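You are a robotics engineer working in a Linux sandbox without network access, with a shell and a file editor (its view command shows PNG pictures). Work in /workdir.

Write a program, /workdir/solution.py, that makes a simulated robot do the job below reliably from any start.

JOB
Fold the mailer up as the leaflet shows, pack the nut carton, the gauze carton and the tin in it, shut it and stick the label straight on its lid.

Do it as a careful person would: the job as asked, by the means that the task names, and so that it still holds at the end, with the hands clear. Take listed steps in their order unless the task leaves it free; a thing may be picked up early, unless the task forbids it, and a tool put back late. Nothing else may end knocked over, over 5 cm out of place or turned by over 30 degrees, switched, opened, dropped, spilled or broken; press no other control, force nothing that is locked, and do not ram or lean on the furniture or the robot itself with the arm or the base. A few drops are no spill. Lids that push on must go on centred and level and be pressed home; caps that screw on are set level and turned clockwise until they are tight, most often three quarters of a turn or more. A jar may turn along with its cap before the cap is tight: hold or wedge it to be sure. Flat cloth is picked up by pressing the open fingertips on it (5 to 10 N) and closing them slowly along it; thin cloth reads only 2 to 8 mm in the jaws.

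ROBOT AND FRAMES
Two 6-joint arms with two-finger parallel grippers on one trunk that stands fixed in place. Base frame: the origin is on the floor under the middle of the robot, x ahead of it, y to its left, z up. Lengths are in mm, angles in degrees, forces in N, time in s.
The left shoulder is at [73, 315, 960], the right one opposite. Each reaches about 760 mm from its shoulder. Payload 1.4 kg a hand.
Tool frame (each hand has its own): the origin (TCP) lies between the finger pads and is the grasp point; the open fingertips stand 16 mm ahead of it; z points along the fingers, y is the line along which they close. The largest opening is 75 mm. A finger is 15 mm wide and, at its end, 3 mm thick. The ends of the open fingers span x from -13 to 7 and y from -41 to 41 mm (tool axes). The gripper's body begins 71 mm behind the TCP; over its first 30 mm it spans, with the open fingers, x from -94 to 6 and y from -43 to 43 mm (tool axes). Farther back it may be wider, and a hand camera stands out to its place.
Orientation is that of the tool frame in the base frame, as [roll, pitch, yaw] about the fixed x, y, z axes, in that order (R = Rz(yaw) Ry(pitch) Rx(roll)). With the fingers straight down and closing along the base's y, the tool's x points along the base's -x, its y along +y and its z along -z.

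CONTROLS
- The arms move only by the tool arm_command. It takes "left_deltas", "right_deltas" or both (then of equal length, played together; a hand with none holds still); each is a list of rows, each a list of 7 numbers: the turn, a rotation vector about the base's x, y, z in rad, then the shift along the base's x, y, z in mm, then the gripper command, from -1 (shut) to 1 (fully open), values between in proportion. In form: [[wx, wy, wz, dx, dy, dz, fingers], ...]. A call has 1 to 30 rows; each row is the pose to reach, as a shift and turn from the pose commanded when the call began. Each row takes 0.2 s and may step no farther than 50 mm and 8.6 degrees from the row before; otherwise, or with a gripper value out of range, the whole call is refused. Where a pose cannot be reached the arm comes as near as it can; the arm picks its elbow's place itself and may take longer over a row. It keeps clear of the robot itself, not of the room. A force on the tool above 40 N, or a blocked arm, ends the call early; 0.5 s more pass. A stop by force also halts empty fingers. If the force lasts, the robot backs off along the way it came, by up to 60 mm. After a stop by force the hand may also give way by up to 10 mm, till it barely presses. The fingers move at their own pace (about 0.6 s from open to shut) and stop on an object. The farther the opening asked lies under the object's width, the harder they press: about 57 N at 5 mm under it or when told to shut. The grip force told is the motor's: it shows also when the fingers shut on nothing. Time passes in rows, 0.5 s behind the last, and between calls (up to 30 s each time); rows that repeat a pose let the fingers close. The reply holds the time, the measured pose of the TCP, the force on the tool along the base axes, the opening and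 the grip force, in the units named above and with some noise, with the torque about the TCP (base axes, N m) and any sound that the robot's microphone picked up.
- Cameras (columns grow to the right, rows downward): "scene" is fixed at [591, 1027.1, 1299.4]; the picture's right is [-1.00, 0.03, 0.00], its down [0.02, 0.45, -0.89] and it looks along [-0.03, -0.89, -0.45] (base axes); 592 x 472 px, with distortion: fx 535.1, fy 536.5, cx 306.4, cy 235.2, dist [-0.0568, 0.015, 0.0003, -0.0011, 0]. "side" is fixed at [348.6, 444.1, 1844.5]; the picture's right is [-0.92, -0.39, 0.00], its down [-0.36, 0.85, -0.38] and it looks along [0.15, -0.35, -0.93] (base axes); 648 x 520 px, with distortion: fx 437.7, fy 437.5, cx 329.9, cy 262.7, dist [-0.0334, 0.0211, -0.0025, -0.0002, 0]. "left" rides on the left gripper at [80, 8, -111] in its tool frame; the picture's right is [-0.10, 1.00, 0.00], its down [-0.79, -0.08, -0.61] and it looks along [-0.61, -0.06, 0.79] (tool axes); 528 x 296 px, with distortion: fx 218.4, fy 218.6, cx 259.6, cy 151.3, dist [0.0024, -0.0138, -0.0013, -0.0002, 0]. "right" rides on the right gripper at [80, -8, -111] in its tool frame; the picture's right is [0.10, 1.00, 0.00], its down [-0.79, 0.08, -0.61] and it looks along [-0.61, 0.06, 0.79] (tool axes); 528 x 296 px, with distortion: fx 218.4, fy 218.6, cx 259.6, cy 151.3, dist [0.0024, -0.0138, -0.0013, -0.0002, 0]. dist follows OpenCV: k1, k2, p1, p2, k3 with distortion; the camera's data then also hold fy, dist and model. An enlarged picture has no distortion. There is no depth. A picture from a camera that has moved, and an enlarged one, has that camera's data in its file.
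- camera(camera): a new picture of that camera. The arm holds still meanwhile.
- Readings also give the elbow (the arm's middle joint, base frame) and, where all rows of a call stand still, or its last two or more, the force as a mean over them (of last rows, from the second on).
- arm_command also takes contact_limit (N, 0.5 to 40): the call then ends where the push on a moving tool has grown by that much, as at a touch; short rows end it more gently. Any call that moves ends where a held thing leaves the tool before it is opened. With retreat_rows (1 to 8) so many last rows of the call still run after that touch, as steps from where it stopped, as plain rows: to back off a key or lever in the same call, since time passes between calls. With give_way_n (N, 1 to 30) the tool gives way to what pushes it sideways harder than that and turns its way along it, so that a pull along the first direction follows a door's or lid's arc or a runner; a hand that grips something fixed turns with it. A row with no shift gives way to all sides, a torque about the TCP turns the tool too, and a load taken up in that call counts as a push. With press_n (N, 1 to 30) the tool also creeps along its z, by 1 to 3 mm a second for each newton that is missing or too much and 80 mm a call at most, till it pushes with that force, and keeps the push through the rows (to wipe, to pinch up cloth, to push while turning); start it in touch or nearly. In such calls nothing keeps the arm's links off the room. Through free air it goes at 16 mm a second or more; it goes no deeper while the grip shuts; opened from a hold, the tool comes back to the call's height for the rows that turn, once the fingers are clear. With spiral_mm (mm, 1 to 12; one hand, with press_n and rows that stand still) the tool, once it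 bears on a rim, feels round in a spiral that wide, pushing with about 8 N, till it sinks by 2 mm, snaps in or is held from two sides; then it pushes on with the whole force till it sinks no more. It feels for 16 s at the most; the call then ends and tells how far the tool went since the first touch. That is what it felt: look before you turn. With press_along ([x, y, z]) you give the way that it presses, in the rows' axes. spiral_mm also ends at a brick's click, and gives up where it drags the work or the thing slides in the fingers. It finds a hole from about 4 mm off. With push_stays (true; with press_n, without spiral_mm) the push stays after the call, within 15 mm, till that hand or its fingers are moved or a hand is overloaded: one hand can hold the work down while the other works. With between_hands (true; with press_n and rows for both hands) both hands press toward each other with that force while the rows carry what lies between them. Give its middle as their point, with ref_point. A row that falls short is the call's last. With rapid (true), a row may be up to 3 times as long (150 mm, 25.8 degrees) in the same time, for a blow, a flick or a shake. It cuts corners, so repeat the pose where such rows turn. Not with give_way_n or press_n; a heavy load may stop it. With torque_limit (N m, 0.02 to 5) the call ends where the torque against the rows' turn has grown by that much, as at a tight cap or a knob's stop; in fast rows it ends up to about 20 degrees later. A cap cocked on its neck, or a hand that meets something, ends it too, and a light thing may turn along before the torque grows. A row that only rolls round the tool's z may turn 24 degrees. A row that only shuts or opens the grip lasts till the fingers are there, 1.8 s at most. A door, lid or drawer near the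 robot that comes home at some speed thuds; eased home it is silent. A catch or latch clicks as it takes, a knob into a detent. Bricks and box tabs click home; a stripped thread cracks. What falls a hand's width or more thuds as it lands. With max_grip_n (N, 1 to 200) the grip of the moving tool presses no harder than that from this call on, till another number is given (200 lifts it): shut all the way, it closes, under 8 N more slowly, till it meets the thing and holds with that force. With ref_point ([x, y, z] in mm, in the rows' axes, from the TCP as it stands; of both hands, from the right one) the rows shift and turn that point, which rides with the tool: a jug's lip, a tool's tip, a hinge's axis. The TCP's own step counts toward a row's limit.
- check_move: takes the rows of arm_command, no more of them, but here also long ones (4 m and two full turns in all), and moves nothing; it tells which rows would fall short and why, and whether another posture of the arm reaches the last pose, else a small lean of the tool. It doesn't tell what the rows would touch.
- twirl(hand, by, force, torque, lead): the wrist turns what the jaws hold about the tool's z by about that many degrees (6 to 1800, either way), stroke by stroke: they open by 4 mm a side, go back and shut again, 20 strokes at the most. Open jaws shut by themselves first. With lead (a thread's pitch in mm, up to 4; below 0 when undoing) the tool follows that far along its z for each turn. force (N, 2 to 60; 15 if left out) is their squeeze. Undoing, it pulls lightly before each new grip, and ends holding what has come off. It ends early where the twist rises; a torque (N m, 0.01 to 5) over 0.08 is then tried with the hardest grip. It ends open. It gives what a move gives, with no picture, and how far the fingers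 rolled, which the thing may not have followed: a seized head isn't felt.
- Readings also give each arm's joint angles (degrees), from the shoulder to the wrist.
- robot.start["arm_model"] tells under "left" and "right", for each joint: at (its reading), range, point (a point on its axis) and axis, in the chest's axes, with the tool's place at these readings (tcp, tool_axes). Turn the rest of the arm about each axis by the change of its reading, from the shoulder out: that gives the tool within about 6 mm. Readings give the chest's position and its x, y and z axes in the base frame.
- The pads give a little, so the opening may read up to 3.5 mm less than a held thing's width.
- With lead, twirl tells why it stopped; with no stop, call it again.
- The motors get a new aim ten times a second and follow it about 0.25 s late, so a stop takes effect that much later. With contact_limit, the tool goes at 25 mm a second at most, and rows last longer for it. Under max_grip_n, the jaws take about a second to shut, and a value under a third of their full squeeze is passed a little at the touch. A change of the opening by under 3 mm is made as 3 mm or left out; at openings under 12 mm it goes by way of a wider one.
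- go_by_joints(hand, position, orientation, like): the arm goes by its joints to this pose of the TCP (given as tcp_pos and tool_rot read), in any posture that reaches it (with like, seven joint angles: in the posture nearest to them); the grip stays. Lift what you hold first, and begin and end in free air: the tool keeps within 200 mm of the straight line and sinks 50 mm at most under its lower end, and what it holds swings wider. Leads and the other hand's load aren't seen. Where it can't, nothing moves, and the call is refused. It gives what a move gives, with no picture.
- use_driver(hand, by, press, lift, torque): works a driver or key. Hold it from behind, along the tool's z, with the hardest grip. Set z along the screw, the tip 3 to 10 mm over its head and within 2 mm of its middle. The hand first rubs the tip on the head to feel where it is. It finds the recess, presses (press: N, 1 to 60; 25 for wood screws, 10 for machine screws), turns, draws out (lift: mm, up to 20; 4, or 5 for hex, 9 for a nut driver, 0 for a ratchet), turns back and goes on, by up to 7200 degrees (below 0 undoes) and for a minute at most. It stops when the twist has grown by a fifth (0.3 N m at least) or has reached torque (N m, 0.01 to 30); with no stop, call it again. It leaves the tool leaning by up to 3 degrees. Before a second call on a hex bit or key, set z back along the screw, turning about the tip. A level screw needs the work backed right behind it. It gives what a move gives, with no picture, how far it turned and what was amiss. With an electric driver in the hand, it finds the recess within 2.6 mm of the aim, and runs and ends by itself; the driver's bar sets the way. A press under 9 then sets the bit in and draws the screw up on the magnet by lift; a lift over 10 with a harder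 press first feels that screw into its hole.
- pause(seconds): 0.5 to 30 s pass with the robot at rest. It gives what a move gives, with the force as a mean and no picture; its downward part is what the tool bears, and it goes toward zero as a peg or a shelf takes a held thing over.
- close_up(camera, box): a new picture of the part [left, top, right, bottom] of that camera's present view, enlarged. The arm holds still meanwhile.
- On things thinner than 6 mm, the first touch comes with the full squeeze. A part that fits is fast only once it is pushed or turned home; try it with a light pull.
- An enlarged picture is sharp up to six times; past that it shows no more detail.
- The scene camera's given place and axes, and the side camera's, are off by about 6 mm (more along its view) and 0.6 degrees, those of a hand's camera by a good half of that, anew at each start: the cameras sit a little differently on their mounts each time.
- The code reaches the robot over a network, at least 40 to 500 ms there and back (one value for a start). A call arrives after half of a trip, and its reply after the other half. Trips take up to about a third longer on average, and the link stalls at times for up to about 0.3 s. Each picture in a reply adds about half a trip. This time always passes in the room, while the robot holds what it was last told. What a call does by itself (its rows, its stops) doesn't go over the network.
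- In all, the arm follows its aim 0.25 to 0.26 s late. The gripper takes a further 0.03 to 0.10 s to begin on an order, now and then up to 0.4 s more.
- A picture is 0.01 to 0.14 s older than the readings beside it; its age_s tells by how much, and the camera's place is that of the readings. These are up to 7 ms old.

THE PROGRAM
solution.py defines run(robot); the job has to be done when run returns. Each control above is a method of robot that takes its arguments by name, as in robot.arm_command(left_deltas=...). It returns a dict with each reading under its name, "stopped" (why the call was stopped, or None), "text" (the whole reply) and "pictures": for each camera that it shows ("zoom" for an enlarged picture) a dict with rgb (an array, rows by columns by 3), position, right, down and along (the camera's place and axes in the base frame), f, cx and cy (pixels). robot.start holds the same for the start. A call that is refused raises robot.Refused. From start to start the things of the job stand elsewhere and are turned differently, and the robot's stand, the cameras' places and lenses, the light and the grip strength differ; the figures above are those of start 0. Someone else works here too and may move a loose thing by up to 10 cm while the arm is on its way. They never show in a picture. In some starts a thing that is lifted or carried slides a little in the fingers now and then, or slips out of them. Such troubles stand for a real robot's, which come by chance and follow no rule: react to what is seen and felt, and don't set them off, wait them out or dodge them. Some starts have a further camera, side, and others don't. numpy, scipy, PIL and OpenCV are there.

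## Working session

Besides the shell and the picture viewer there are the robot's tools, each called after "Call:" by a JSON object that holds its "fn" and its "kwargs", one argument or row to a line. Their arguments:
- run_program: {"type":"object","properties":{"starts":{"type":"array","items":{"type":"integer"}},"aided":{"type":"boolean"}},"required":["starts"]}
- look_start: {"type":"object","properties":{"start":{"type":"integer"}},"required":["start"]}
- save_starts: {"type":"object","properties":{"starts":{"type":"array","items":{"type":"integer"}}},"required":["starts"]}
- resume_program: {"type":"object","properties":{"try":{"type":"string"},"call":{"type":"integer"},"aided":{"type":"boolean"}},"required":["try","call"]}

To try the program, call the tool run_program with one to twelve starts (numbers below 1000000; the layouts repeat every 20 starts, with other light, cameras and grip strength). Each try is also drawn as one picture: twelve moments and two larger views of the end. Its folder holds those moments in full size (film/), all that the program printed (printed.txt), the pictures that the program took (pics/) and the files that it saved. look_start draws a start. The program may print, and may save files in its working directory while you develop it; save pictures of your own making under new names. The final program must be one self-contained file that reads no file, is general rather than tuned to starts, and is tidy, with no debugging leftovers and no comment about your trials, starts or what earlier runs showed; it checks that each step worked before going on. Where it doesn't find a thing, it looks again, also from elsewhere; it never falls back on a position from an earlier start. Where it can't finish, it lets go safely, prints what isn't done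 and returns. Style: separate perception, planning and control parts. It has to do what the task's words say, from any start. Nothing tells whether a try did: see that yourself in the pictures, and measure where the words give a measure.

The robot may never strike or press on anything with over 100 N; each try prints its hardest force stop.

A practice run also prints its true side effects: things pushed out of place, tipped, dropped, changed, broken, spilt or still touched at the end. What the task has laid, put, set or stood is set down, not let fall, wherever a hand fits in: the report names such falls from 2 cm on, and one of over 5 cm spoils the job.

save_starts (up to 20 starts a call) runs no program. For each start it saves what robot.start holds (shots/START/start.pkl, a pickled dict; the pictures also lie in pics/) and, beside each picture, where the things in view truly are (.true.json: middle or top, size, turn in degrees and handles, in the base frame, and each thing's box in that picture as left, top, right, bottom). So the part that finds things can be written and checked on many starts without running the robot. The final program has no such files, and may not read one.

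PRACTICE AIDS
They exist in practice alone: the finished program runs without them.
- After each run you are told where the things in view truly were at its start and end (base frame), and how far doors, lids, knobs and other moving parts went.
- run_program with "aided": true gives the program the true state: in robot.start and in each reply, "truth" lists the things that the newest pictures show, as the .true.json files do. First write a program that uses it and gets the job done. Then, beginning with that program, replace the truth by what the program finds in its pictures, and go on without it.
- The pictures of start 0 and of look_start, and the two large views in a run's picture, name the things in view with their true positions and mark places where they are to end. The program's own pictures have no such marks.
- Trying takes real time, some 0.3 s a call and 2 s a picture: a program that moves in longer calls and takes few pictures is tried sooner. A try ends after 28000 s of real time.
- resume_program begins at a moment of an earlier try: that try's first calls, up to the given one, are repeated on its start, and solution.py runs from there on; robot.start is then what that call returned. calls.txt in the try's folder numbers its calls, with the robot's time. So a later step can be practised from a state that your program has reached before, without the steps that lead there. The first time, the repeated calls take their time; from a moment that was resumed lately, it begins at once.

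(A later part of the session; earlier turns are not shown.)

```bash
cd /workdir && cat src/plan.py | head -420
```

```text
BEAM_FRONT, BEAM_TOP = 166.0, 862.0
HAND_MARGINS = vec(*[0, 2, 5, 7] * 2, 8, 8, 10, 8, 8)
DRAG_PRESS, PRY_GAP, GRIP_DEPTH = 8.0, 66.0, 20.0
FINGER_BACK = vec(-14, 0, 1)
HOME = vec(385, 0, -89)
ACROSS = {'L': -1, 'R': 1}
OTHER = {'left': 'right', 'right': 'left'}


class Failed(Exception):
    """A step could not be done."""


class Moved(Failed):
    """A thing is no longer where it was seen."""


class Goal:
    """A true tool pose to pass through: the opening there, a force to push with, the folds expected by then and the
    panels that the fingers are meant to touch; alone, if the other hand has left by then; snug, by how much the
    usual margins are cut."""

    def __init__(self, pose, gap=None, push=(0, 0, 0), folds=None, touch=(), alone=False, snug=0):
        self.pose, self.gap, self.push = pose, gap, vec(*push)
        self.folds, self.touch, self.alone, self.snug = folds or {}, touch, alone, snug


def thinned(points, cell):
    return points[np.unique(np.round(points / cell).astype(int), axis=0, return_index=True)[1]]


def filled(solid, cell):
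    """Points spread through a convex solid."""
    size = np.linalg.norm(np.ptp(solid, axis=0))
    shares = np.linspace(0, 1, int(size / cell) + 2)[:, None, None, None]
    return thinned((solid[:, None] * shares + solid[None] * (1 - shares)).reshape(-1, 3), cell)


class Shape:
    """Convex solids that move together."""

    def __init__(self, solids, cell):
        planes = [np.unique(ConvexHull(s).equations.round(4), axis=0) for s in solids]
        self.solids, self.planes = solids, np.vstack(planes)
        self.first = np.cumsum([0] + [len(p) for p in planes[:-1]])
        self.points = thinned(np.vstack([filled(s, cell) for s in solids]), cell)
        self.low, self.high = self.points.min(0) - 50, self.points.max(0) + 50

    def distances(self, pose, cloud):
        """From each solid to the nearest point of the cloud, 50 mm at most."""
        local = apply(inverse(pose), cloud)
        local = local[((local > self.low) & (local < self.high)).all(1)]
        if not len(local):
            return np.full(len(self.first), 50.0)
        heights = self.planes[:, :3] @ local.T + self.planes[:, 3:]
        return np.minimum([part.max(0).min() for part in np.split(heights, self.first[1:])], 50)


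@lru_cache(None)
def hand_shape(hand, gap):
    return Shape(hand_solids(hand, gap), 12)


FINGER_POINTS = np.vstack([filled(hand_solids('left', 0)[k], 1.5) for k in (0, 1, 4, 5)])
ARM_SHAPES = [(link, Shape([solid], 25)) for link, solid in ARM_SOLIDS]


def _panel_points():
    grid = np.mgrid[-240:241:8, -128:297:8].reshape(2, -1).T
    points = {}
    for index, name in enumerate(PANELS):
        flat = np.vstack([grid[off_outline(name, grid) < 0], EDGE_POINT[EDGE_PANEL == index]])
        points[name] = np.column_stack([flat, np.full(len(flat), CARD / 2)])
    return points


PANEL_POINTS = _panel_points()


def foremost(R, direction, gap=0.0):
    """The point of the fingertips (tool frame) that leads when the tool, turned by R, goes this way."""
    corners = np.array([(x, k * (gap / 2 + y), 16) for x in (-3, 6) for y in (0, 2) for k in (-1, 1)])
    weights = np.exp(2 * corners @ (R.T @ unit(direction)))
    return weights @ corners / weights.sum()


def placed(R, point, part=TIP):
    """The tool pose that brings this part of the tool to a point."""
    return frame(R, point - R @ part)


def fan(R, leans=(0,), swings=(0,), twists=(0,), weights=(1, 1, 1)):
    """Orientations round R, each with a cost: leant about its x, swung about the closing line, twisted about the
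    fingers; and each of them also half a turn round."""
    out = []
    for angles in product(leans, swings, twists):
        turned = R @ rot((1, 0, 0), angles[0]) @ rot((0, 1, 0), angles[1]) @ rot(UP, angles[2])
        cost = np.dot(weights, np.square(angles)) / 900
        out += [(cost, turned), (cost, turned * (-1, -1, 1))]
    return out


def facing(z, y):
    """Tool orientation with the fingers along z, closing along y."""
    return aim(z, np.cross(y, z))


def elbow_room(shape, frames, arms):
    """What is left over the margin to the other arm; it counts for less than room elsewhere."""
    return 0.5 * min(shape.distances(frames[6], arms).min() - 8,
                     *(part.distances(frames[link], arms)[0] - 8 for link, part in ARM_SHAPES[1:]))


def beam_room(points):
    return np.maximum(points[:, 0] - BEAM_FRONT, points[:, 2] - BEAM_TOP).min()


class Planner:
    """Finds hand orientations and ways that are in reach and clear of everything."""

    def __init__(self, world):
        self.world, self.solids, self.things, self.laden = world, {}, {}, set()
        self.random = np.random.default_rng(0)

    def avoid(self, name, solid):
        self.solids[name], self.things[name] = solid, filled(solid, np.ptp(solid, axis=0).max() / 14)

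    def table_room(self, places):
        """For each place (x, y, yaw), how far the flat blank stays from the other things."""
        taken, origin = np.zeros((700, 700), np.uint8), vec(-200, -700)
        for solid in self.solids.values():
            cv2.fillConvexPoly(taken, cv2.convexHull(np.round((solid[:, :2] - origin) / 2).astype(np.int32)), 1)
        taken[:, :int(BEAM_FRONT - 40 - origin[0]) // 2] = 1
        free = 2 * (cv2.distanceTransform(1 - taken, cv2.DIST_L2, 5) - cv2.distanceTransform(taken, cv2.DIST_L2, 5))
        x, y, turn = places[..., 0], places[..., 1], np.radians(places[..., 2])
        c, s, room = np.cos(turn), np.sin(turn), np.inf
        for u, v in thinned(EDGE_POINT, 9):
            cells = np.clip(np.round((np.stack([x + c * u - s * v, y + s * u + c * v], -1) - origin) / 2), 0, 699).astype(int)
            room = np.minimum(room, free[cells[..., 1], cells[..., 0]])
        return room

    def home(self):
        """The best place (x, y, yaw) to fold the blank in."""
        places = HOME + np.moveaxis(np.mgrid[-10:16:5, -120:121:3, -12:13:2], 0, -1).reshape(-1, 3)
        room = self.table_room(places)
        cost = np.square((places - HOME) / (10, 100, 4)).sum(1) + np.maximum(0, 5 - room) ** 2 / 6 + np.maximum(0, 1 - room / 30)
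        return places[cost.argmin()]

    def way_home(self, home, table_edge):
        """Places through which the blank can be dragged home, from where it lies."""
        cell, first = vec(15, 15, 7.5), (-4, -18, -24)
        places = home + cell * (np.moveaxis(np.indices((22, 37, 49)), 0, -1) + first)
        cost = 1 + np.maximum(0, 20 - self.table_room(places)) ** 2 / 40 + np.maximum(0, places[..., 0] - 450) / 60
        cost += np.maximum(0, table_edge + 90 - places[..., 0] + 45 * np.sin(np.radians(places[..., 2])))
        now = self.world.x[[0, 1, 5]] - home
        start = tuple(np.clip(np.round(vec(*now[:2], wrap(now[2])) / cell) - first, 0, np.subtract(cost.shape, 1)).astype(int))
        steps = [(step, np.linalg.norm(step)) for step in product((-1, 0, 1), repeat=3) if any(step)]
        todo, onward = [(0.0, tuple(-i for i in first), None)], {}
        while start not in onward:
            total, node, towards = heappop(todo)
            if node not in onward:
                onward[node] = towards
                for step, length in steps:
                    near = tuple(a + b for a, b in zip(node, step))
                    if near not in onward and all(0 <= i < n for i, n in zip(near, cost.shape)):
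                        heappush(todo, (total + length * cost[near], near, node))
        way, node = [self.world.ground], onward[start] or start
        while node:
            way.append(flat_frame(*places[node]))
            node = onward[node]
        return way

    def mailer_cloud(self, folds=None, panels=PANELS):
        frames = self.world.panels(**(folds or {}))
        cloud = np.vstack([np.zeros((0, 3))] + [apply(frames[name], PANEL_POINTS[name]) for name in panels])
        return cloud[cloud[:, 2] > TABLE + 4]

    def commanded(self, hand, q, push):
        """The joint angles that the robot is told, and checks for collisions with itself."""
        return q - self.world.x[self.world.at[hand]][:6] + (strain(hand, q, push) if push is not None and push.any() else 0)

    def arm_cloud(self, hand, pose, gap, push=None):
        points, q = hand_shape(hand, round(gap)).points, joints_for(hand, pose)
        if q is None:
            return apply(pose, points)
        parts = []
        for frames in link_frames(hand, q), link_frames(hand, self.commanded(hand, q, push)):
            parts += [apply(frames[6], points)] + [apply(frames[link], shape.points) for link, shape in ARM_SHAPES]
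        return thinned(np.vstack(parts), 12)

    def swept(self, hand, goals):
        return thinned(np.vstack([self.arm_cloud(hand, g.pose, g.gap, g.push) for g in goals]), 12)

    def room(self, folds=None, without=()):
        return np.vstack([self.mailer_cloud(folds, [p for p in PANELS if p not in without]), *self.things.values()])

    def joint_room(self, hand, q, push=None):
        """How many degrees the tightest joint has left while it pushes."""
        both = np.array([self.commanded(hand, q, None), self.commanded(hand, q, push)])
        return min((both - LIMITS[:, 0]).min(), (LIMITS[:, 1] - both).min(), both[:, 2].min() - 25) - 3

    def reaches(self, hand, pose):
        q = joints_for(hand, pose)
        return q is not None and self.joint_room(hand, q) > -2

    def clearance(self, hand, q, gap, room, arms, tips=None):
        """What is left over the margins round the arm. Fingertips may touch unless they are given a margin."""
        frames, shape = link_frames(hand, q), hand_shape(hand, round(gap))
        heights = np.array([(solid @ frames[6][2, :3]).min() for solid in shape.solids]) + frames[6][2, 3] - TABLE - CARD
        left = np.minimum(shape.distances(frames[6], room), heights)
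        if tips is None:
            left[[0, 4]] = 50
        left = (left - np.maximum(HAND_MARGINS, tips or 0)).min()
        if tips and hand in self.laden:
            tip = apply(frames[6], TIP)
            left = min(left, np.linalg.norm(room - tip, axis=1).min(initial=tip[2] - TABLE) - 50)
        own = np.vstack([apply(frames[6], shape.points)] + [apply(frames[k], s.points) for k, s in ARM_SHAPES[1:]])
        left = min(left, beam_room(own) - 8)
        for link, part in ARM_SHAPES:
            left = min(left, part.distances(frames[link], room[::4] if link > 1 else own[:len(shape.points)])[0] - (6 if link > 1 else 15))
        return min(left, elbow_room(shape, frames, arms))

    def rate(self, hand, goals, arms, rooms, limit=np.inf):
        """What these goals cost for want of room; infinite if they are out of reach, collide or cost over the limit."""
        joints = [joints_for(hand, g.pose) for g in goals]
        if not goals or any(q is None or self.joint_room(hand, q) < 0 for q in joints):
            return np.inf
        slack = min(self.joint_room(hand, q, g.push) for q, g in zip(joints, goals))
        cost, tight = np.inf if slack < 0 else max(0, 1 - slack / 8) ** 2, 0.0
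        for q, goal in sorted(zip(joints, goals), key=lambda _: self.random.random()):
            if cost + tight >= limit:
                return np.inf
            key = (*goal.folds.items(), *goal.touch)
            if key not in rooms:
                rooms[key] = self.room(goal.folds, goal.touch), self.mailer_cloud(goal.folds, goal.touch)
            room, touched = rooms[key]
            touched = touched[(touched - goal.pose[:3, 3]) @ goal.pose[:3, 2] < -38]
            left = goal.snug + self.clearance(hand, q, goal.gap, np.vstack([room, touched]), arms[:0] if goal.alone else arms)
            if goal.push.any():
                told = link_frames(hand, self.commanded(hand, q, goal.push))
                left = min(left, elbow_room(hand_shape(hand, round(goal.gap)), told, arms),
                           beam_room(apply(told[6], hand_shape(hand, round(goal.gap)).points)))
            tight = max(tight, np.inf if left < -4 else 2 * max(0, 1 - left / 8) ** 2 + 2 * max(0, -left))
        return cost + tight

    def choose(self, hand, options, path, arms=np.zeros((0, 3))):
        """Of options (cost, *arguments), the one whose path(*arguments) is cheapest, counting want of room. Returns its
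        cost and its goals. A list of paths is gone through in turn, the options being orientations."""
        if isinstance(path, list):
            return self.chain(hand, options, path, arms)
        rooms, best = {}, (np.inf, None)
        for cost, *arguments in sorted(options, key=lambda option: option[0]):
            if cost >= best[0]:
                break
            goals = path(*arguments)
            cost += self.rate(hand, goals, arms, rooms, best[0] - cost)
            if cost < best[0]:
                best = cost, goals
        if best[1] is None:
            raise Failed(f'no clear pose for the {hand} hand')
        return best

    def chain(self, hand, turns, stages, arms):
        """Best-first search for an orientation at each stage that differs little from the one before."""
        flat, order = np.array([R.ravel() for _, R in turns]), count()
        todo = sorted((cost, next(order), 0, i, [], False) for i, (cost, _) in enumerate(turns))
        rooms, rated, passed = {}, set(), 0
        while todo and passed < 1500:
            cost, _, stage, i, goals, known = heappop(todo)
            if known and stage == len(stages) - 1:
                return cost / len(stages) + 1, goals
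            if known:
                passed += 1
                angles = np.degrees(np.arccos(np.clip((flat @ flat[i] - 1) / 2, -1, 1)))
                for k in np.flatnonzero(angles < 19):
                    heappush(todo, (cost + turns[k][0] + (angles[k] / 25) ** 2 - 1, next(order), stage + 1, k, goals, False))
            elif (stage, i) not in rated:
                rated.add((stage, i))
                more = stages[stage](turns[i][1])
                cost += self.rate(hand, more, arms, rooms)
                if cost < np.inf:
                    heappush(todo, (cost, next(order), stage, i, goals + more, True))
        raise Failed(f'the {hand} hand gets no farther than stage {max(rated)[0]} of its stroke')

    def route(self, hand, start, end, gap, arms):
        """Joint angles along a clear way between two poses."""
        room, a, b = self.room(), joints_for(hand, start), joints_for(hand, end)
        if a is None or b is None:
            raise Failed(f'the {hand} hand cannot get there')
        ends = [(q, min(0.0, self.clearance(hand, q, gap, room, arms, 14) - 1)) for q in (a, b)]

        def steps(p, q):
            return np.linspace(p, q, int(np.abs((q - p) * (1, 1, 1, .6, .5, .3)).max() / 1.5) + 2)[1:]

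        def clear(p, q):
            for s in self.random.permutation(steps(p, q)):
                allowed = min(0.0, *(short * (1 - np.abs(s - e).max() / 25) for e, short in ends))
                if self.clearance(hand, s, gap, room, arms, 14) < allowed:
                    return False
            return True

        def beside(pose, spread):
            shift = self.random.uniform(0, spread) * UP - self.random.uniform(0, spread) * pose[:3, 2]
            turn = rot_of(self.random.normal(0, spread / 500, 3))
            q = joints_for(hand, frame(turn @ pose[:3, :3], pose[:3, 3] + shift + self.random.normal(0, spread / 3, 3)))
            return q if q is not None and self.joint_room(hand, q) > 0 else None

        trees, way = ([[a]], [[b]]), [a, b] if clear(a, b) else None
        for attempt in range(400):
            if way:
                break
            mine, theirs = trees[attempt % 2], trees[1 - attempt % 2]
            branch = mine[self.random.integers(len(mine))]
            q = beside(link_frames(hand, branch[-1])[6], self.random.uniform(30, 130))
            if q is not None and clear(branch[-1], q):
                mine.append(branch + [q])
                meet = min(theirs, key=lambda other: np.abs(other[-1] - q).sum())
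                if clear(q, meet[-1]):
                    way = (mine[-1] + meet[::-1])[::-1 if attempt % 2 else 1]
        if not way:
            raise Failed(f'no clear way for the {hand} hand')
        for i in range(len(way) - 2, 0, -1):
            if clear(way[i - 1], way[i + 1]):
                del way[i]
        return [s for p, q in zip(way, way[1:]) for s in steps(p, q)[::-2][::-1]]


def viewing(hand, target, bearing, dip, distance):
    """The hand's camera looks at a point, from about this far, along about this bearing and dip."""
    def path(turn, steeper, farther, off):
        along = rot(UP, bearing + turn) @ rot((0, 1, 0), dip + steeper)[:, 0]
        right = unit(np.cross(UP, along))
        axes = rot(right, off - 16) @ np.column_stack([right, np.cross(along, right), along])
        return [Goal(frame(axes, target - along * (distance + farther)) @ inverse(MOUNTS[hand]), 0)]
    changes = product(range(-40, 41, 10), range(-18, 19, 6), (-50, 0, 50), (-6, 0, 6))
    return [(np.square(np.divide(c, (25, 15, 70, 15))).sum(), *c) for c in changes], path


def hovering(hand, middle, ahead, aside, height, lean, slant, twist, gap):
    """The hand hovers near a point on the table; ahead and aside are seen from its shoulder."""
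    out = unit((middle - BASE[hand]) * (1, 1, 0))
    across = np.cross(UP, out)
    turns = fan(aim(lean * out + slant * across - UP, rot(UP, twist) @ -out), (-12, 0, 12), (-12, 0, 12))
    return turns, lambda R: [Goal(frame(R, middle + ahead * out + aside * across + height * UP), gap)]


def dragging(world, hand, places, table_edge):
    """The shut fingertips bear on the flat blank, to the hand's side of its middle, and go with it through places."""
    frames = world.panels()
    spots = np.vstack([p[(off_outline(name, p) < -18) & (apply(frames[name], p)[:, 2] < TABLE + 6)] for name, p in PANEL_POINTS.items()])
    tracks = np.array([apply(place, spots) for place in places])
    middle = tracks.mean((0, 1))
    wanted = (min(middle[0], 420), middle[1] + 100 * SIDE[hand], middle[2])
    track = tracks[:, np.argmin(np.linalg.norm(tracks - wanted, axis=2).mean(0) +
                                1000 * (tracks[..., 0].min(0) < table_edge + 35))] + CARD / 2 * UP
    ways = np.diff(track, axis=0)
    ways /= np.linalg.norm(ways, axis=1)[:, None] + 2

    def path(R):
        part = foremost(R, -UP)
        goals = [Goal(placed(R, track[0] + up * UP, part), 0) for up in (35, 6, -1)]
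        goals += [Goal(placed(R, p, part), 0, DRAG_PRESS * (0.6 * way - UP)) for p, way in zip(track, [0 * UP, *ways])]
        return goals + [Goal(placed(R, track[-1] + 35 * UP, part), 0)]
    ahead = unit((track.mean(0) - BASE[hand]) * (1, 1, 0))
    return fan(aim(0.3 * ahead - UP, -ahead), (-10, 0, 10), range(-24, 25, 8), weights=(2, 2, 0)), path


def edge_track(world, creases, panel, edge, inward, angles):
    """For each angle of these creases: the folds, where a point of the panel's edge is, and the way into the panel."""
    for angle in angles:
        folds = dict.fromkeys(creases, angle)
        F = world.panels(**folds)[panel]
        yield folds, apply(F, (*edge, 0)), F[:3, :3] @ unit((*inward, 0))


def rear_pad(R, ahead, gap, depth):
    """A point on the pad that faces ahead, this far from the finger's end."""
    return vec(foremost(R, -UP, gap)[0], np.sign(-R[:, 1] @ ahead) * gap / 2, TIP[2] - depth)


def prying(world, creases, panel, edge, inward, force, angle):
    """One finger's pad lies flush on the cut edge of a flat panel, carries it up by friction and sets it down again."""
    angles = angle * vec(0, .2, .5, .75, 1)
    arc = list(edge_track(world, creases, panel, edge, inward, angles))
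    _, start, ahead = arc[0]

    def path(R):
        pad = rear_pad(R, ahead, PRY_GAP, 0.5)
        goals = [Goal(placed(R, start - back * ahead + up * UP, pad), PRY_GAP) for back, up in ((12, 45), (9, 10), (7, 0))]
        goals += [Goal(placed(rot(np.cross(UP, ahead), 0.6 * a) @ R, p, pad), PRY_GAP, force * way - 4 * UP * (a == 0), folds)
                  for a, (folds, p, way) in zip(angles, arc)]
        return goals
    return fan(facing(0.1 * ahead - UP, ahead), swings=range(-32, 33, 8), weights=(0, 3, 0)), path


def taking(world, creases, panel, edge, inward, force, angle, states):
    """One finger reaches under a slightly raised edge and lifts it until the panel lies between the open fingers, which
    then shut and carry it through these states."""
    now = world.folds[creases[-1]]
    shares = np.linspace(0, 1, 7)
    arc = list(edge_track(world, creases, panel, edge, inward, now + shares * (angle - now)))
    start, ahead = arc[0][1], unit(arc[0][2] * (1, 1, 0))
    face = np.cross(arc[-1][2], np.cross(UP, ahead))
    under = np.clip(start[2] - TABLE, 3, GRIP_DEPTH)

    def path(R):
        pad = rear_pad(R, ahead, PRY_GAP, under)
        goals = [Goal(placed(R, start - back * ahead + up * UP, pad), PRY_GAP) for back, up in ((20, 50), (12, 10), (9, 0))]
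        end = facing(R[:, 2] - (R[:, 2] @ face) * face, np.sign(R[:, 1] @ face) * face)
        for s, (folds, p, way) in zip(shares, arc):
            pad[2] = TIP[2] - under - (GRIP_DEPTH - under) * max(0, 2 * s - 1)
            push = force * min(1, 2 - 2 * s) * unit(way + ahead)
            goals.append(Goal(placed(blend(frame(R), frame(end), s)[:3, :3], p, pad), PRY_GAP, push, folds))
        grip = placed(end, p + CARD / 2 * face, pad * (1, 0, 1))
        return goals + [Goal(pose, 0, folds=state, touch=(panel,), alone=state is not folds)
                        for pose, state in zip(carrying(world, grip, panel, [folds] + states), [folds] + states)]
    return fan(facing(0.33 * ahead - UP, ahead), (-4, 0, 4), range(-32, 33, 8), weights=(9, 3, 0)), path
```

```bash
cd /workdir && cat src/plan.py | tail -n +421; ls /tmp/*.py /tmp/sv*.pkl; cat /tmp/tr.py
```

```text
def carrying(world, pose, panel, states):
    """The poses of a tool that grips a panel while the mailer goes through these states, from the first on."""
    frames = [world.panels(**folds)[panel] for folds in states]
    return [F @ inverse(frames[0]) @ pose for F in frames]


def behind(F, panel, edge, inward, depth, R, finger=0):
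    """The tool pose in which the shut fingers (or the one on this side), reaching this far past an edge, just touch the
    panel's outer face; None if they stand too steeply to it."""
    slant = np.arcsin(max(0, -F[:3, 2] @ R[:, 2]))
    for share in (1, .75, .5) if slant < np.radians(48) else ():
        pose = placed(R, apply(F, (*(edge + share * depth * np.cos(slant) * unit(inward)), 0)), foremost(R, F[:3, 2]))
        local = apply(inverse(F) @ pose, FINGER_POINTS[FINGER_POINTS[:, 1] * finger >= 0])
        pose[:3, 3] -= local[off_outline(panel, local) <= 0, 2].max(initial=0) * F[:3, 2]
        if above_table(pose) is pose:
            return pose


def above_table(pose):
    short = TABLE + 2.5 - apply(pose, foremost(pose[:3, :3], -UP))[2]
    return frame(p=short * UP) @ pose if short > 0 else pose


def leaving(goal, F, inward, depth, room):
    """Two goals that take the fingers off a panel's outer face and out from behind it."""
    away = unit(-F[:3, 2] - 2 * max(F[2, 2], 0) * F[:3, :2] @ unit(inward))
    near = above_table(frame(p=room * away) @ goal.pose)
    return [Goal(pose, 0, folds=goal.folds) for pose in (near, frame(p=8 * away - (depth + 25) * near[:3, 2]) @ near)]


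SWEEPS = {'front': ('front', (-25, -123.9), (0, 1), 15, (0, .5, -1), range(-24, 37, 12), (1, .3, .1)),
          'back': ('tuck', (-71.9, 255), (1, 0), 32, (1, .3, -.4), range(-36, 37, 12), (.3, .3, .03))}
WALL_BENDING = 120.0


def sweeping(world, wall, angle, squeeze):
    """The shut fingers push the front wall from outside, or the back wall by the tuck flap's side, round its crease and
    ease it back. At the peak they push harder by the squeeze."""
    G, now = world.ground[:3, :3], world.folds[wall]
    panel, edge, inward, depth, pointing, leans, weights = SWEEPS[wall]
    lever = (edge + depth * unit(inward) - PANELS[wall][1]) @ PANELS[wall][2]
    arc = [(a, min(1, (a - now) / 35) * WALL_BENDING / lever + squeeze * (a == angle))
           for a in np.linspace(now, angle, int((angle - now) / 15) + 2)]
    arc += [(a, 0) for a in np.linspace(angle, max(now, 0.6 * angle), 4)[1:]]
    arc = [(a, force, world.panels(tilt=0, **{wall: a})[panel]) for a, force in arc]

    def stage(i, R):
        a, force, F = arc[i]
        goal = Goal(behind(F, panel, edge, inward, depth, R), 0, force * F[:3, 2], {'tilt': 0, wall: a}, (panel,))
        if goal.pose is None or -F[:3, 2] @ R[:, 2] > 0.65:
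            return []
        if i == len(arc) - 1:
            return [goal] + leaving(goal, F, inward, depth, 10 + lever / 8)
        return [goal] if i else leaving(goal, F, inward, depth, 10)[::-1] + [goal]
    turns = fan(facing(G @ pointing, G[:, 1]), leans, range(-36, 37, 12), range(-84, 85, 14), weights)
    return turns, [partial(stage, i) for i in range(len(arc))]


GRIPS = {'front': ('front', 38, -94, 37), 'back': ('lid', 58, 210, 52), 'tuck': ('tuck', -5, 255, 42)}


def grasping(world, hand, wall, states):
    """The fingers take a wall from above (the back wall by the lid), on the hand's own side, and carry it through
    these states."""
    panel, x, y, lean = GRIPS[wall]
    F, k = world.panels()[panel], -SIDE[hand]

    def path(R, inward):
        pose, touch = placed(R, apply(F, (k * (x - inward), y, CARD / 2))), tuple(carried_by(panel))
        goals = [Goal(pose @ frame(p=-back * UP), 36, touch=touch) for back in (60, 0)]
        poses = carrying(world, pose, panel, [{}] + states)[1:]
        return goals + [Goal(P, 0, folds=folds, touch=touch, alone=True) for P, folds in zip(poses, states)]
    along = F[:3, :2] @ (-k * np.tan(np.radians(lean)), -np.sign(y))
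    turns = fan(facing(along, F[:3, 2]), swings=range(-15, 16, 5), weights=(0, 5, 0))
    return [(cost + inward / 12, R, inward) for cost, R in turns for inward in (0, 12, 24, 36)], path


def turning(world, name, angle):
    """The shut fingertips take an ear or a wing round its upright crease and ease it back."""
    k, m, G, now = ACROSS[name[-1]], -1 if name.startswith('front') else 1, world.ground[:3, :3], world.folds[name]
    x, y, most = (129, 186, 1.5) if name.startswith('wing') else (121, 90, 1.0)

    def stage(a, force, end, R):
        F = world.panels(**{name: a})[name]
        pose = behind(F, name, (x * k, y * m), (0, -m), 0, R)
        if pose is None or -apply(inverse(F) @ pose, foremost(R, F[:3, 2]))[2] > 8:
            return []
        goal = Goal(pose, 0, force * F[:3, 2], {name: a}, (name,))
        return ([goal] + leaving(goal, F, (0, -m), 30, 14))[::end] if end else [goal]
    stages = [partial(stage, a, min(most, (a - now) / 25), -1 if a == now else 0)
              for a in np.linspace(now, angle, int((angle - now) / 15) + 2)]
    stages += [partial(stage, a, 0, int(a == 90)) for a in (130, 110, 90)]
    return fan(facing(G @ (-.4 * k, .2 + .2 * m, -1), G[:, 1]), range(-27, 28, 9), range(-27, 28, 9), range(-84, 85, 12), (.3, .3, .05)), stages


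def raising(world, tag):
    """While the mailer is rolled away from it, one finger's pad gets far under a side flap, and raises it as the mailer
    comes down."""
    k, G, name = ACROSS[tag], world.ground[:3, :3], 'outer' + tag
    now, panel = world.folds[name], 'inner' + tag
    lift = max(0, 37 - now) * 145 / (233 + resting_edge(world.folds, 'RL'[k > 0]))
    angles = [*np.linspace(now, 88, int((88 - now) / 11) + 2), 70, 52]

    def stage(i, R):
        folds = {name: angles[i], 'roll': -k * lift * max(0, 1 - i / 4)}
        F, outside = world.panels(**folds)[panel], np.sign(k * G[:, 0] @ R[:, 1])
        pose, gap = behind(F, panel, (k * 233, -10), (-k, 0), 46, R, outside), max(30, 66 - 9 * i)
        if pose is None or -F[:3, 2] @ R[:, 2] > 0.6:
            return []
        force = np.interp(i, (0, 1, 3, 5), (0, 2, 2.2, 1)) * (i < len(angles) - 2)
        goal = Goal(pose @ frame(p=(0, -outside * gap / 2, 0)), gap, force * F[:3, 2], folds, (name, 'top' + tag, panel))
        off = [Goal(frame(p=F[:3, :3] @ (k * out, 0, -9)) @ goal.pose, gap + 8, folds=folds, touch=goal.touch) for out in (0, 66)]
        return off[::-1] * (i == 0) + [goal] + off * (i == len(angles) - 1)
    turns = fan(facing(G @ (-k, .45, -1), G @ (1, 0, -k)), range(-24, 25, 6), range(-24, 25, 6), (0,), (1, .5, 0))
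    return turns, [partial(stage, i) for i in range(len(angles))]


def rolling(world, tag):
    """One finger rolls the inner wall of a raised side flap over and down; then both fingers pinch the double wall."""
    k, G = ACROSS[tag], world.ground
    panel, edge, inward = 'inner' + tag, (k * 233, -10), (-k, 0)
    creases = [name + tag for name in ('outer', 'top', 'inner')]
    now = min(world.folds[creases[0]], 85)
    totals = np.r_[np.linspace(now, 90, int((90 - now) / 13) + 2), np.linspace(105, 250, 11)]
    begun = [now, *(np.clip(world.folds[name], 0, 70) for name in creases[1:])]

    def stage(total, R):
        folds = {name: np.clip(total - 90 * i, begun[i], 90) for i, name in enumerate(creases)}
        F, across = world.panels(**folds)[panel], k * G[:3, 0] @ R[:, 1]
        pose = behind(F, panel, edge, inward, 25, R, -np.sign(across))
        if pose is None or (total > 200 and abs(across) < 0.99):
            return []
        gap = np.clip(99 - k * apply(inverse(G) @ pose, TIP)[0], 0, 75) if total > 100 else 0
        force = np.interp(total, (90, 120, 150), (1, 3.5, 2)) * (total > now)
        goal = Goal(pose @ frame(p=(0, np.sign(across) * gap / 2, 0)), gap, force * F[:3, 2], folds,
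                    (*creases, 'front_ear' + tag, 'back_ear' + tag))
        if total == totals[-1]:
            middle = frame(p=G[:3, :3] @ ((k * 84.8, 0, 24) - apply(inverse(G) @ pose, TIP) * (1, 0, 1))) @ pose
            return [goal] + [Goal(middle @ frame(p=-back * UP), 34, folds=dict.fromkeys(creases, 90), touch=goal.touch)
                             for back in (0, 100)]
        return [goal] if total > now else leaving(goal, F, inward, 25, 20)[::-1] + [goal]
    turns = fan(facing(G[:3, :3] @ (0, .45, -1), G[:3, 0]), range(-54, 55, 9), range(-24, 25, 6), (0,), (.2, .5, 0))
    return turns, [partial(stage, total) for total in totals]


def holding(world, hand, spots, force, states):
    """The shut fingertips press a flat panel on the table, at one of these spots (cost, x, y), while the mailer goes
    through these states."""
    inward, rocked = world.ground[:3, 0] * SIDE[hand], world.panels()['base']
    turns = fan(facing(0.3 * inward - UP, world.ground[:3, 1]), range(-45, 46, 15), range(-36, 37, 12), (-45, 0, 45, 90),
                (.5, .5, .01))

    def path(R, spot):
        p, part = apply(world.ground, (*spot, CARD)), foremost(R, -UP)
        above = p + max(0, apply(rocked, (*spot, 0))[2] - TABLE) * UP
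        goals = [Goal(placed(R, above - 30 * R[:, 2], part), 0), Goal(placed(R, above + 6 * UP, part), 0),
                 Goal(placed(R, p - UP, part), 0, folds=states[0])]
        return goals + [Goal(placed(R, p, part), 0, -force * UP, folds) for folds in states]
    return [(cost + more + max(0, R[:, 0] @ inward), R, spot) for cost, R in turns for more, *spot in spots], path


BERTHS = {'gauze carton': ((23, 24), (27, 29), -11), 'tin': ((25, -22), (29, -17), 5), 'nut carton': ((-28, 3), (-32, 3), -6)}


def packing(world, name, pose):
    """The fingers take an item, which stands in this pose, by its sides, set it down in the mailer and slide it into
    its berth. BERTHS has these two spots, and how far ahead of its middle the item is held."""
    width, floor, (*spots, ahead) = ITEMS[name][0], world.ground @ frame(p=CARD * UP), BERTHS[name]

    def path(lean, more, turn):
        take = pose @ frame(rot(UP, turn)) @ reaching_in(lean + more, 0, ahead)
        put, end = (floor @ reaching_in(lean, x, y + ahead) for x, y in spots)
        goals = [(take, up, width + 22) for up in (45, 20, 0)] + [(take, 50, width)]
        goals += [(put, up, width) for up in (90, 24, 1)] + [(end, 0, width + 6)]
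        return [Goal(frame(p=up * UP) @ P, gap, snug=6) for P, up, gap in goals]
    lean = np.interp(np.mean(spots, 0)[1] + ahead, (-18, -3, 5, 17), (26, 34, 38, 40))
    turns = range(0, 360, 30) if name == 'tin' else (0, 180)
    return [(abs(off) / 4 + abs(more) / 3, lean + off, more, turn)
            for off, more, turn in product((-2, 0, 2), (-12, -6, 0, 7, 14), turns)], path


def reaching_in(lean, x, y):
    """The pose, over a floor, of fingers that close along its x and lean towards its front."""
    R = aim(rot((1, 0, 0), lean) @ -UP, (0, -1, 0))
    return placed(R, vec(x, y, 3.5), foremost(R, -UP))


def pressing(world, hand, x, y, z, gap, force, lean, states=({},)):
    """The fingertips, lined up across the mailer and leaning to the hand's side, bear on a spot from above."""
    G = world.ground
    p = apply(G, (x, y, z))

    def path(R):
        part = foremost(R, -UP, gap)
        goals = [Goal(placed(R, p + up * UP, part), gap) for up in (30, 5)]
        return goals + [Goal(placed(R, p, part), gap, -force * UP, folds) for folds in states]
    down = G[:3, :3] @ (SIDE[hand] * np.tan(np.radians(lean)), 0, -1)
    return fan(facing(down, G[:3, 0]), range(-10, 11, 5), range(-30, 31, 10), weights=(9, 1, 0)), path


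def closing(world, hand, spot, angles, force):
    """The shut fingertips stay on one spot of the lid and push it through these angles."""
    G = world.ground[:3, :3]

    def stage(i, R):
        folds = dict(lid=angles[i])
        F = world.panels(**folds)['lid']
        pose = placed(R, apply(F, (*spot, 0)), foremost(R, F[:3, 2]))
        local = apply(inverse(F) @ pose, FINGER_POINTS)
        sunk = local[off_outline('lid', local) <= 0, 2].max(initial=0)
        if sunk > (8 if angles[i] < 40 else 1):
            return []
        goal = Goal(frame(p=-sunk * F[:3, 2]) @ pose, 0, force * F[:3, 2] * (angles[i] > angles[max(0, i - 1)]), folds, ('lid', 'tuck'))
        off = [Goal(frame(p=-14 * F[:3, 2]) @ goal.pose @ frame(p=-back * UP), 0, folds=folds) for back in (0, 30)]
        return off[::-1] * (i == 0) + [goal] + off * (i == len(angles) - 1)
    turns = fan(facing(G @ (0.4 * SIDE[hand], 0.2, -1), G[:, 0]), range(-32, 33, 8), range(-24, 25, 8), range(-75, 76, 15), (.3, .1, .05))
    return turns, [partial(stage, i) for i in range(len(angles))]


def flap_folds(y, z):
    """The folds of lid and tuck flap that bring the flap's edge to this place over the upright mailer."""
    lid, flap = 103.8, 63.4
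    chord = vec(54.1 - y, z - 72.6)
    tuck = np.arccos(np.clip((chord @ chord - lid ** 2 - flap ** 2) / (2 * lid * flap), -1, 1))
    lean = np.arctan2(*chord) - np.arctan2(flap * np.sin(tuck), lid + flap * np.cos(tuck))
    return dict(back=90, lid=np.degrees(lean), tuck=np.degrees(tuck))


def tucking(world, hand):
    """The backs of the shut fingers push the tuck flap's edge towards the lid's hinge, so that the lid rises, until it
    is over the inside; there they dip behind the front wall, like a shoehorn."""
    G = world.ground
    _, y0, z0 = apply(inverse(G) @ world.panels()['tuck'], (0, 292.4, CARD / 2))
    track = [(y0, z0)] * 3 + list(np.linspace((y0, z0), (-48, 100), 5)[1:]) + [(-33, 99), (-33, 81)]
    offs = [(-20, 50), (-12, 0)] + [(0, 0)] * (len(track) - 2)

    def path(R):
        goals = [Goal(placed(R, apply(G, (20 * SIDE[hand], y + dy, z + dz)), FINGER_BACK), 0,
                      min(2.0, (y - y0) / 5) * G[:3, 1], flap_folds(y, z), ('tuck',), snug=3)
                 for (y, z), (dy, dz) in zip(track, offs)]
        goals[-1].pose = about(apply(goals[-1].pose, TIP), G[:3, 0], 6) @ goals[-1].pose
        return goals
    leant = aim(G[:3, :3] @ rot((1, 0, 0), 35) @ -UP, -G[:3, 1])
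    return fan(leant, range(-20, 21, 10), (-4, 0, 4), weights=(1, 20, 0))[::2], path


LABEL_SPOT, LABEL_HOLD = vec(15, 2, 72), 31.0


def pinching(label, R, y, z):
    """The pose of fingers, turned by R against the label's frame, whose tips are at this place on its middle line."""
    return label @ placed(R, vec(0, y, z))


def pinch_turns(slopes):
    """Orientations (cost, slope, R) for fingers that take a level label by its faces, before they slope down to it."""
    return [(abs(swing - 20) / 15 + abs(slope - slopes[0]) / 4, slope, rot(UP, swing) @ facing((0, 1, 0), side * UP))
            for swing, slope, side in product(range(0, 41, 5), slopes, (1, -1))]


def peeling(label):
    """The fingers pinch the label's overhanging end and lift it off the feeder."""
    def path(slope, R):
        R = rot((-1, 0, 0), slope) @ R
        return [Goal(pinching(label, R, y, z), gap) for y, z, gap in ((-70, 0, 22), (-LABEL_HOLD, 0, 22), (-LABEL_HOLD - 2, 90, 0))]
    return pinch_turns((30, 26, 34)), path


def laying(world, held):
    """The fingers, turned by `held` against the label as it lay, set its far end on the lid and lower the rest."""
    target = world.ground @ frame(p=LABEL_SPOT)
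    level = rot((1, 0, 0), np.degrees(np.arctan2(-held[2, 2], held[1, 2]))) @ held

    def path(slope):
        R = rot((-1, 0, 0), slope) @ level
        return [Goal(pinching(target, R, y, z), 0, snug=4) for y, z in ((-37, 90), (-21, 55), (-26, 40), (-31, 25), (-35, 10))]
    return [(abs(slope - 32) / 4, slope) for slope in range(28, 47, 2)], path
/tmp/a.py
/tmp/blank.py
/tmp/cal.py
/tmp/e.py
/tmp/e2.py
/tmp/e_start.py
/tmp/f.py
/tmp/flat.py
/tmp/full.py
/tmp/g.py
/tmp/k.py
/tmp/lab.py
/tmp/leaf.py
/tmp/o.py
/tmp/plan_braced.py
/tmp/pr.py
/tmp/s.py
/tmp/sub.py
/tmp/sv20.pkl
/tmp/sv21.pkl
/tmp/sv22.pkl
/tmp/sv23.pkl
/tmp/sv26.pkl
/tmp/sv28.pkl
/tmp/sv31.pkl
/tmp/sv39.pkl
/tmp/t.py
/tmp/tips.py
/tmp/top.py
/tmp/tr.py
from lib import *
import sys
def test(run,only=None,jog=None):
    D=[d for d in load(f'runs/{run}/views.pkl') if d['tag'].startswith('look')];former=dict.fromkeys(ANGLES,0.)
    for d in D:
        n=int(d['tag'][4:])
        if only and n not in only: continue
        w,vs=reload(d);t=time.process_time();e=w.folds
        if jog is not None: w.x[[0,1,5]]+=jog
        s=track_mailer(w,vs,d.get('former',former));former=f=w.folds;m=d['mailer'];sc,ns=likeness(w,vs)
        print(n,f'{s:.2f} {time.process_time()-t:.0f}s',(apply(w.panels()['base'],(0,0,1.5))-m['centre']).round(),round(wrap(w.x[5]-m['yaw'])),'ERR',*[f'{abbr(k)}={f[k]:.0f}/{a:.0f}' for k,a in d['fresh'].items() if abs(f[k]-a)>3],'| chg',*[f'{abbr(k)}={f[k]:.0f}/{e[k]:.0f}' for k in f if abs(f[k]-e[k])>12 and k not in d['fresh']],'| poor',*[abbr(k) for k,a,b in zip(PANELS,sc,ns) if a<.33*b-1])
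def get(run,n):
    d=[d for d in load(f'runs/{run}/views.pkl') if d['tag']==f'look{n}'][0];w,vs=reload(d)
    for k,a in d['fresh'].items(): w.expect(k,a,.5)
    w.expect('tilt',d['mailer']['tilt'],1);w.observe(vs,4);return w,vs
def draw(w,vs):
    ims=[]
    for v in vs[:3]:
        im=v.rgb.copy();_,px,_,_,seen=w.edges_in(v,w.panels())
        for p in px[seen][::2]: cv2.circle(im,(int(round(p[0])),int(round(p[1]))),0,(255,0,0),-1)
        ims.append(im)
    sheet(ims+[np.dstack([np.uint8(v.card*255*(1-.5*v.mask))]*3) for v in vs[:3]],size=(480,360))
```

```bash
cd /workdir && python3 - <<'E'
from lib import *
D=load('runs/076_start28/views.pkl')
print([d['tag'] for d in D])
d=D[0];w,vs=reload(d)
ims=[v.rgb for v in vs[:8]]
for d in D:
    if d['tag'].startswith('locate') or d['tag']=='look27':
        w,v=reload(d);ims+=[x.rgb for x in v[:1]];print(d['tag'],[(x.camera,x.rgb.shape) for x in v])
sheet(ims,cols=3)
import pickle
print(type(pickle.load(open('/tmp/sv20.pkl','rb'))), [d['tag'] for d in load('runs/075_start20/views.pkl')])
E
cat fake.py | head -60; cat fake_more.py
```

```text
['survey', 'approach', 'approach', 'look1', 'approach', 'approach', 'look2', 'approach', 'approach', 'look3', 'approach', 'approach', 'look4', 'approach', 'approach', 'look5', 'approach', 'approach', 'look6', 'approach', 'look7', 'approach', 'look8', 'approach', 'approach', 'look9', 'approach', 'approach', 'look10', 'approach', 'look11', 'approach', 'look12', 'look13', 'approach', 'look14', 'approach', 'look15', 'approach', 'approach', 'look16', 'look17', 'approach', 'look18', 'look19', 'approach', 'look20', 'approach', 'look21', 'approach', 'approach', 'look22', 'approach', 'approach', 'look23', 'look24', 'locate gauze carton', 'look25', 'locate tin', 'look26', 'locate nut carton',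 'look27', 'approach', 'look28', 'approach', 'look29', 'approach', 'look30', 'approach', 'look31', 'look32', 'approach', 'look33', 'approach', 'look34', 'look35']
locate gauze carton [('left', (296, 528, 3))]
locate tin [('left', (296, 528, 3))]
locate nut carton [('left', (296, 528, 3))]
look27 [('left', (296, 528, 3)), ('right', (296, 528, 3)), ('scene', (476, 592, 3)), ('side', (520, 648, 3))]
<class 'tuple'> ['survey']
"""dry run of solution.py against a kinematic stand-in: catches code and planning errors.  python3 fake.py [start]"""
import sys,time,os,numpy as np
import solution as S
from solution import *
S.LOUD=True;N=int(sys.argv[1]) if sys.argv[1:] else 21
class Fake:
    Refused=RuntimeError
    def __init__(s):
        s.t=s.n=0
        if hasattr(S,'CK'):
            d=pickle.loads(zlib.decompress(base64.b64decode(S.CK)));s.P=dict(d['rig']['aimed']);s.g=dict(d['rig']['gap']);s.cams=d['cams'];s.start=s.rep()
        else:
            s.start=pickle.load(open(f'/workdir/shots/{N%20}/start.pkl','rb'));s.P={h:link_frames(h,SURVEY[0])[6] for h in HANDS};s.g=dict.fromkeys(HANDS,0);s.start.update(s.rep())
            s.cams={n:dict(p,rgb=p['rgb'].shape) for n,p in s.start['pictures'].items()}
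    def rep(s):
        r=dict(stopped=None,text='',time_s=round(s.t,1))
        for h in HANDS: r.update({h+'_tcp_pos':s.P[h][:3,3],h+'_tool_rot':Rotation.from_matrix(s.P[h][:3,:3]).as_euler('xyz',degrees=True),h+'_joint angles':np.insert(joints_for(h,s.P[h]),2,0),h+'_finger_gap':s.g[h],h+'_ft_force':[0,0,0],h+'_torque':[0,0,0],h+'_finger_force':0})
        return r
    def arm_command(s,**k):
        s.n+=1
        for h in HANDS:
            if h+'_deltas' in k: d=k[h+'_deltas'][-1];n=len(k[h+'_deltas']);s.P[h]=frame(rot_of(d[:3])@s.P[h][:3,:3],s.P[h][:3,3]+d[3:6]);s.g[h]=(d[6]+1)*37.5
        s.t+=.2*n+.7;return s.rep()
    def pause(s,seconds): s.t+=seconds;return s.rep()
    def camera(s,camera,box=None): s.pics=getattr(s,'pics',0)+1;p=dict(s.cams[camera],rgb=np.zeros((20,20,3),np.uint8));return dict(pictures={camera:p,'zoom':p})
    close_up=camera
os.makedirs(f'/tmp/fake{N}',exist_ok=True);os.chdir(f'/tmp/fake{N}');os.system('rm -f *')
def survey(s):
    w=s.world;w.x,w.cov,w.palettes=pickle.load(open(f'/tmp/sv{N}.pkl','rb'));s.rig.truth.update(pickle.load(open('/workdir/truths.pkl','rb'))[N%20])
    s.off=w.x[:2]-s.rig.truth['mailer']['centre'][:2];s.map_table(reload(load(f'/workdir/runs/075_start{N}/views.pkl')[0])[1][:8]);print('leaflet',s.planner.solids['leaflet'][:,0].min().round())
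DevJob.survey=survey;DevJob.see=DevRig.record=DevRig.say=DevJob.trace=lambda *a,**k:None
Rig.met_nothing=lambda *a:False
exec(open('/workdir/fake_more.py').read())
f=Fake();t=time.time();S.run(f);print('calls',f.n,'pics',f.pics,'sim',round(f.t),'cpu',round(time.time()-t))
Hands.check_grip=lambda *a:None
```

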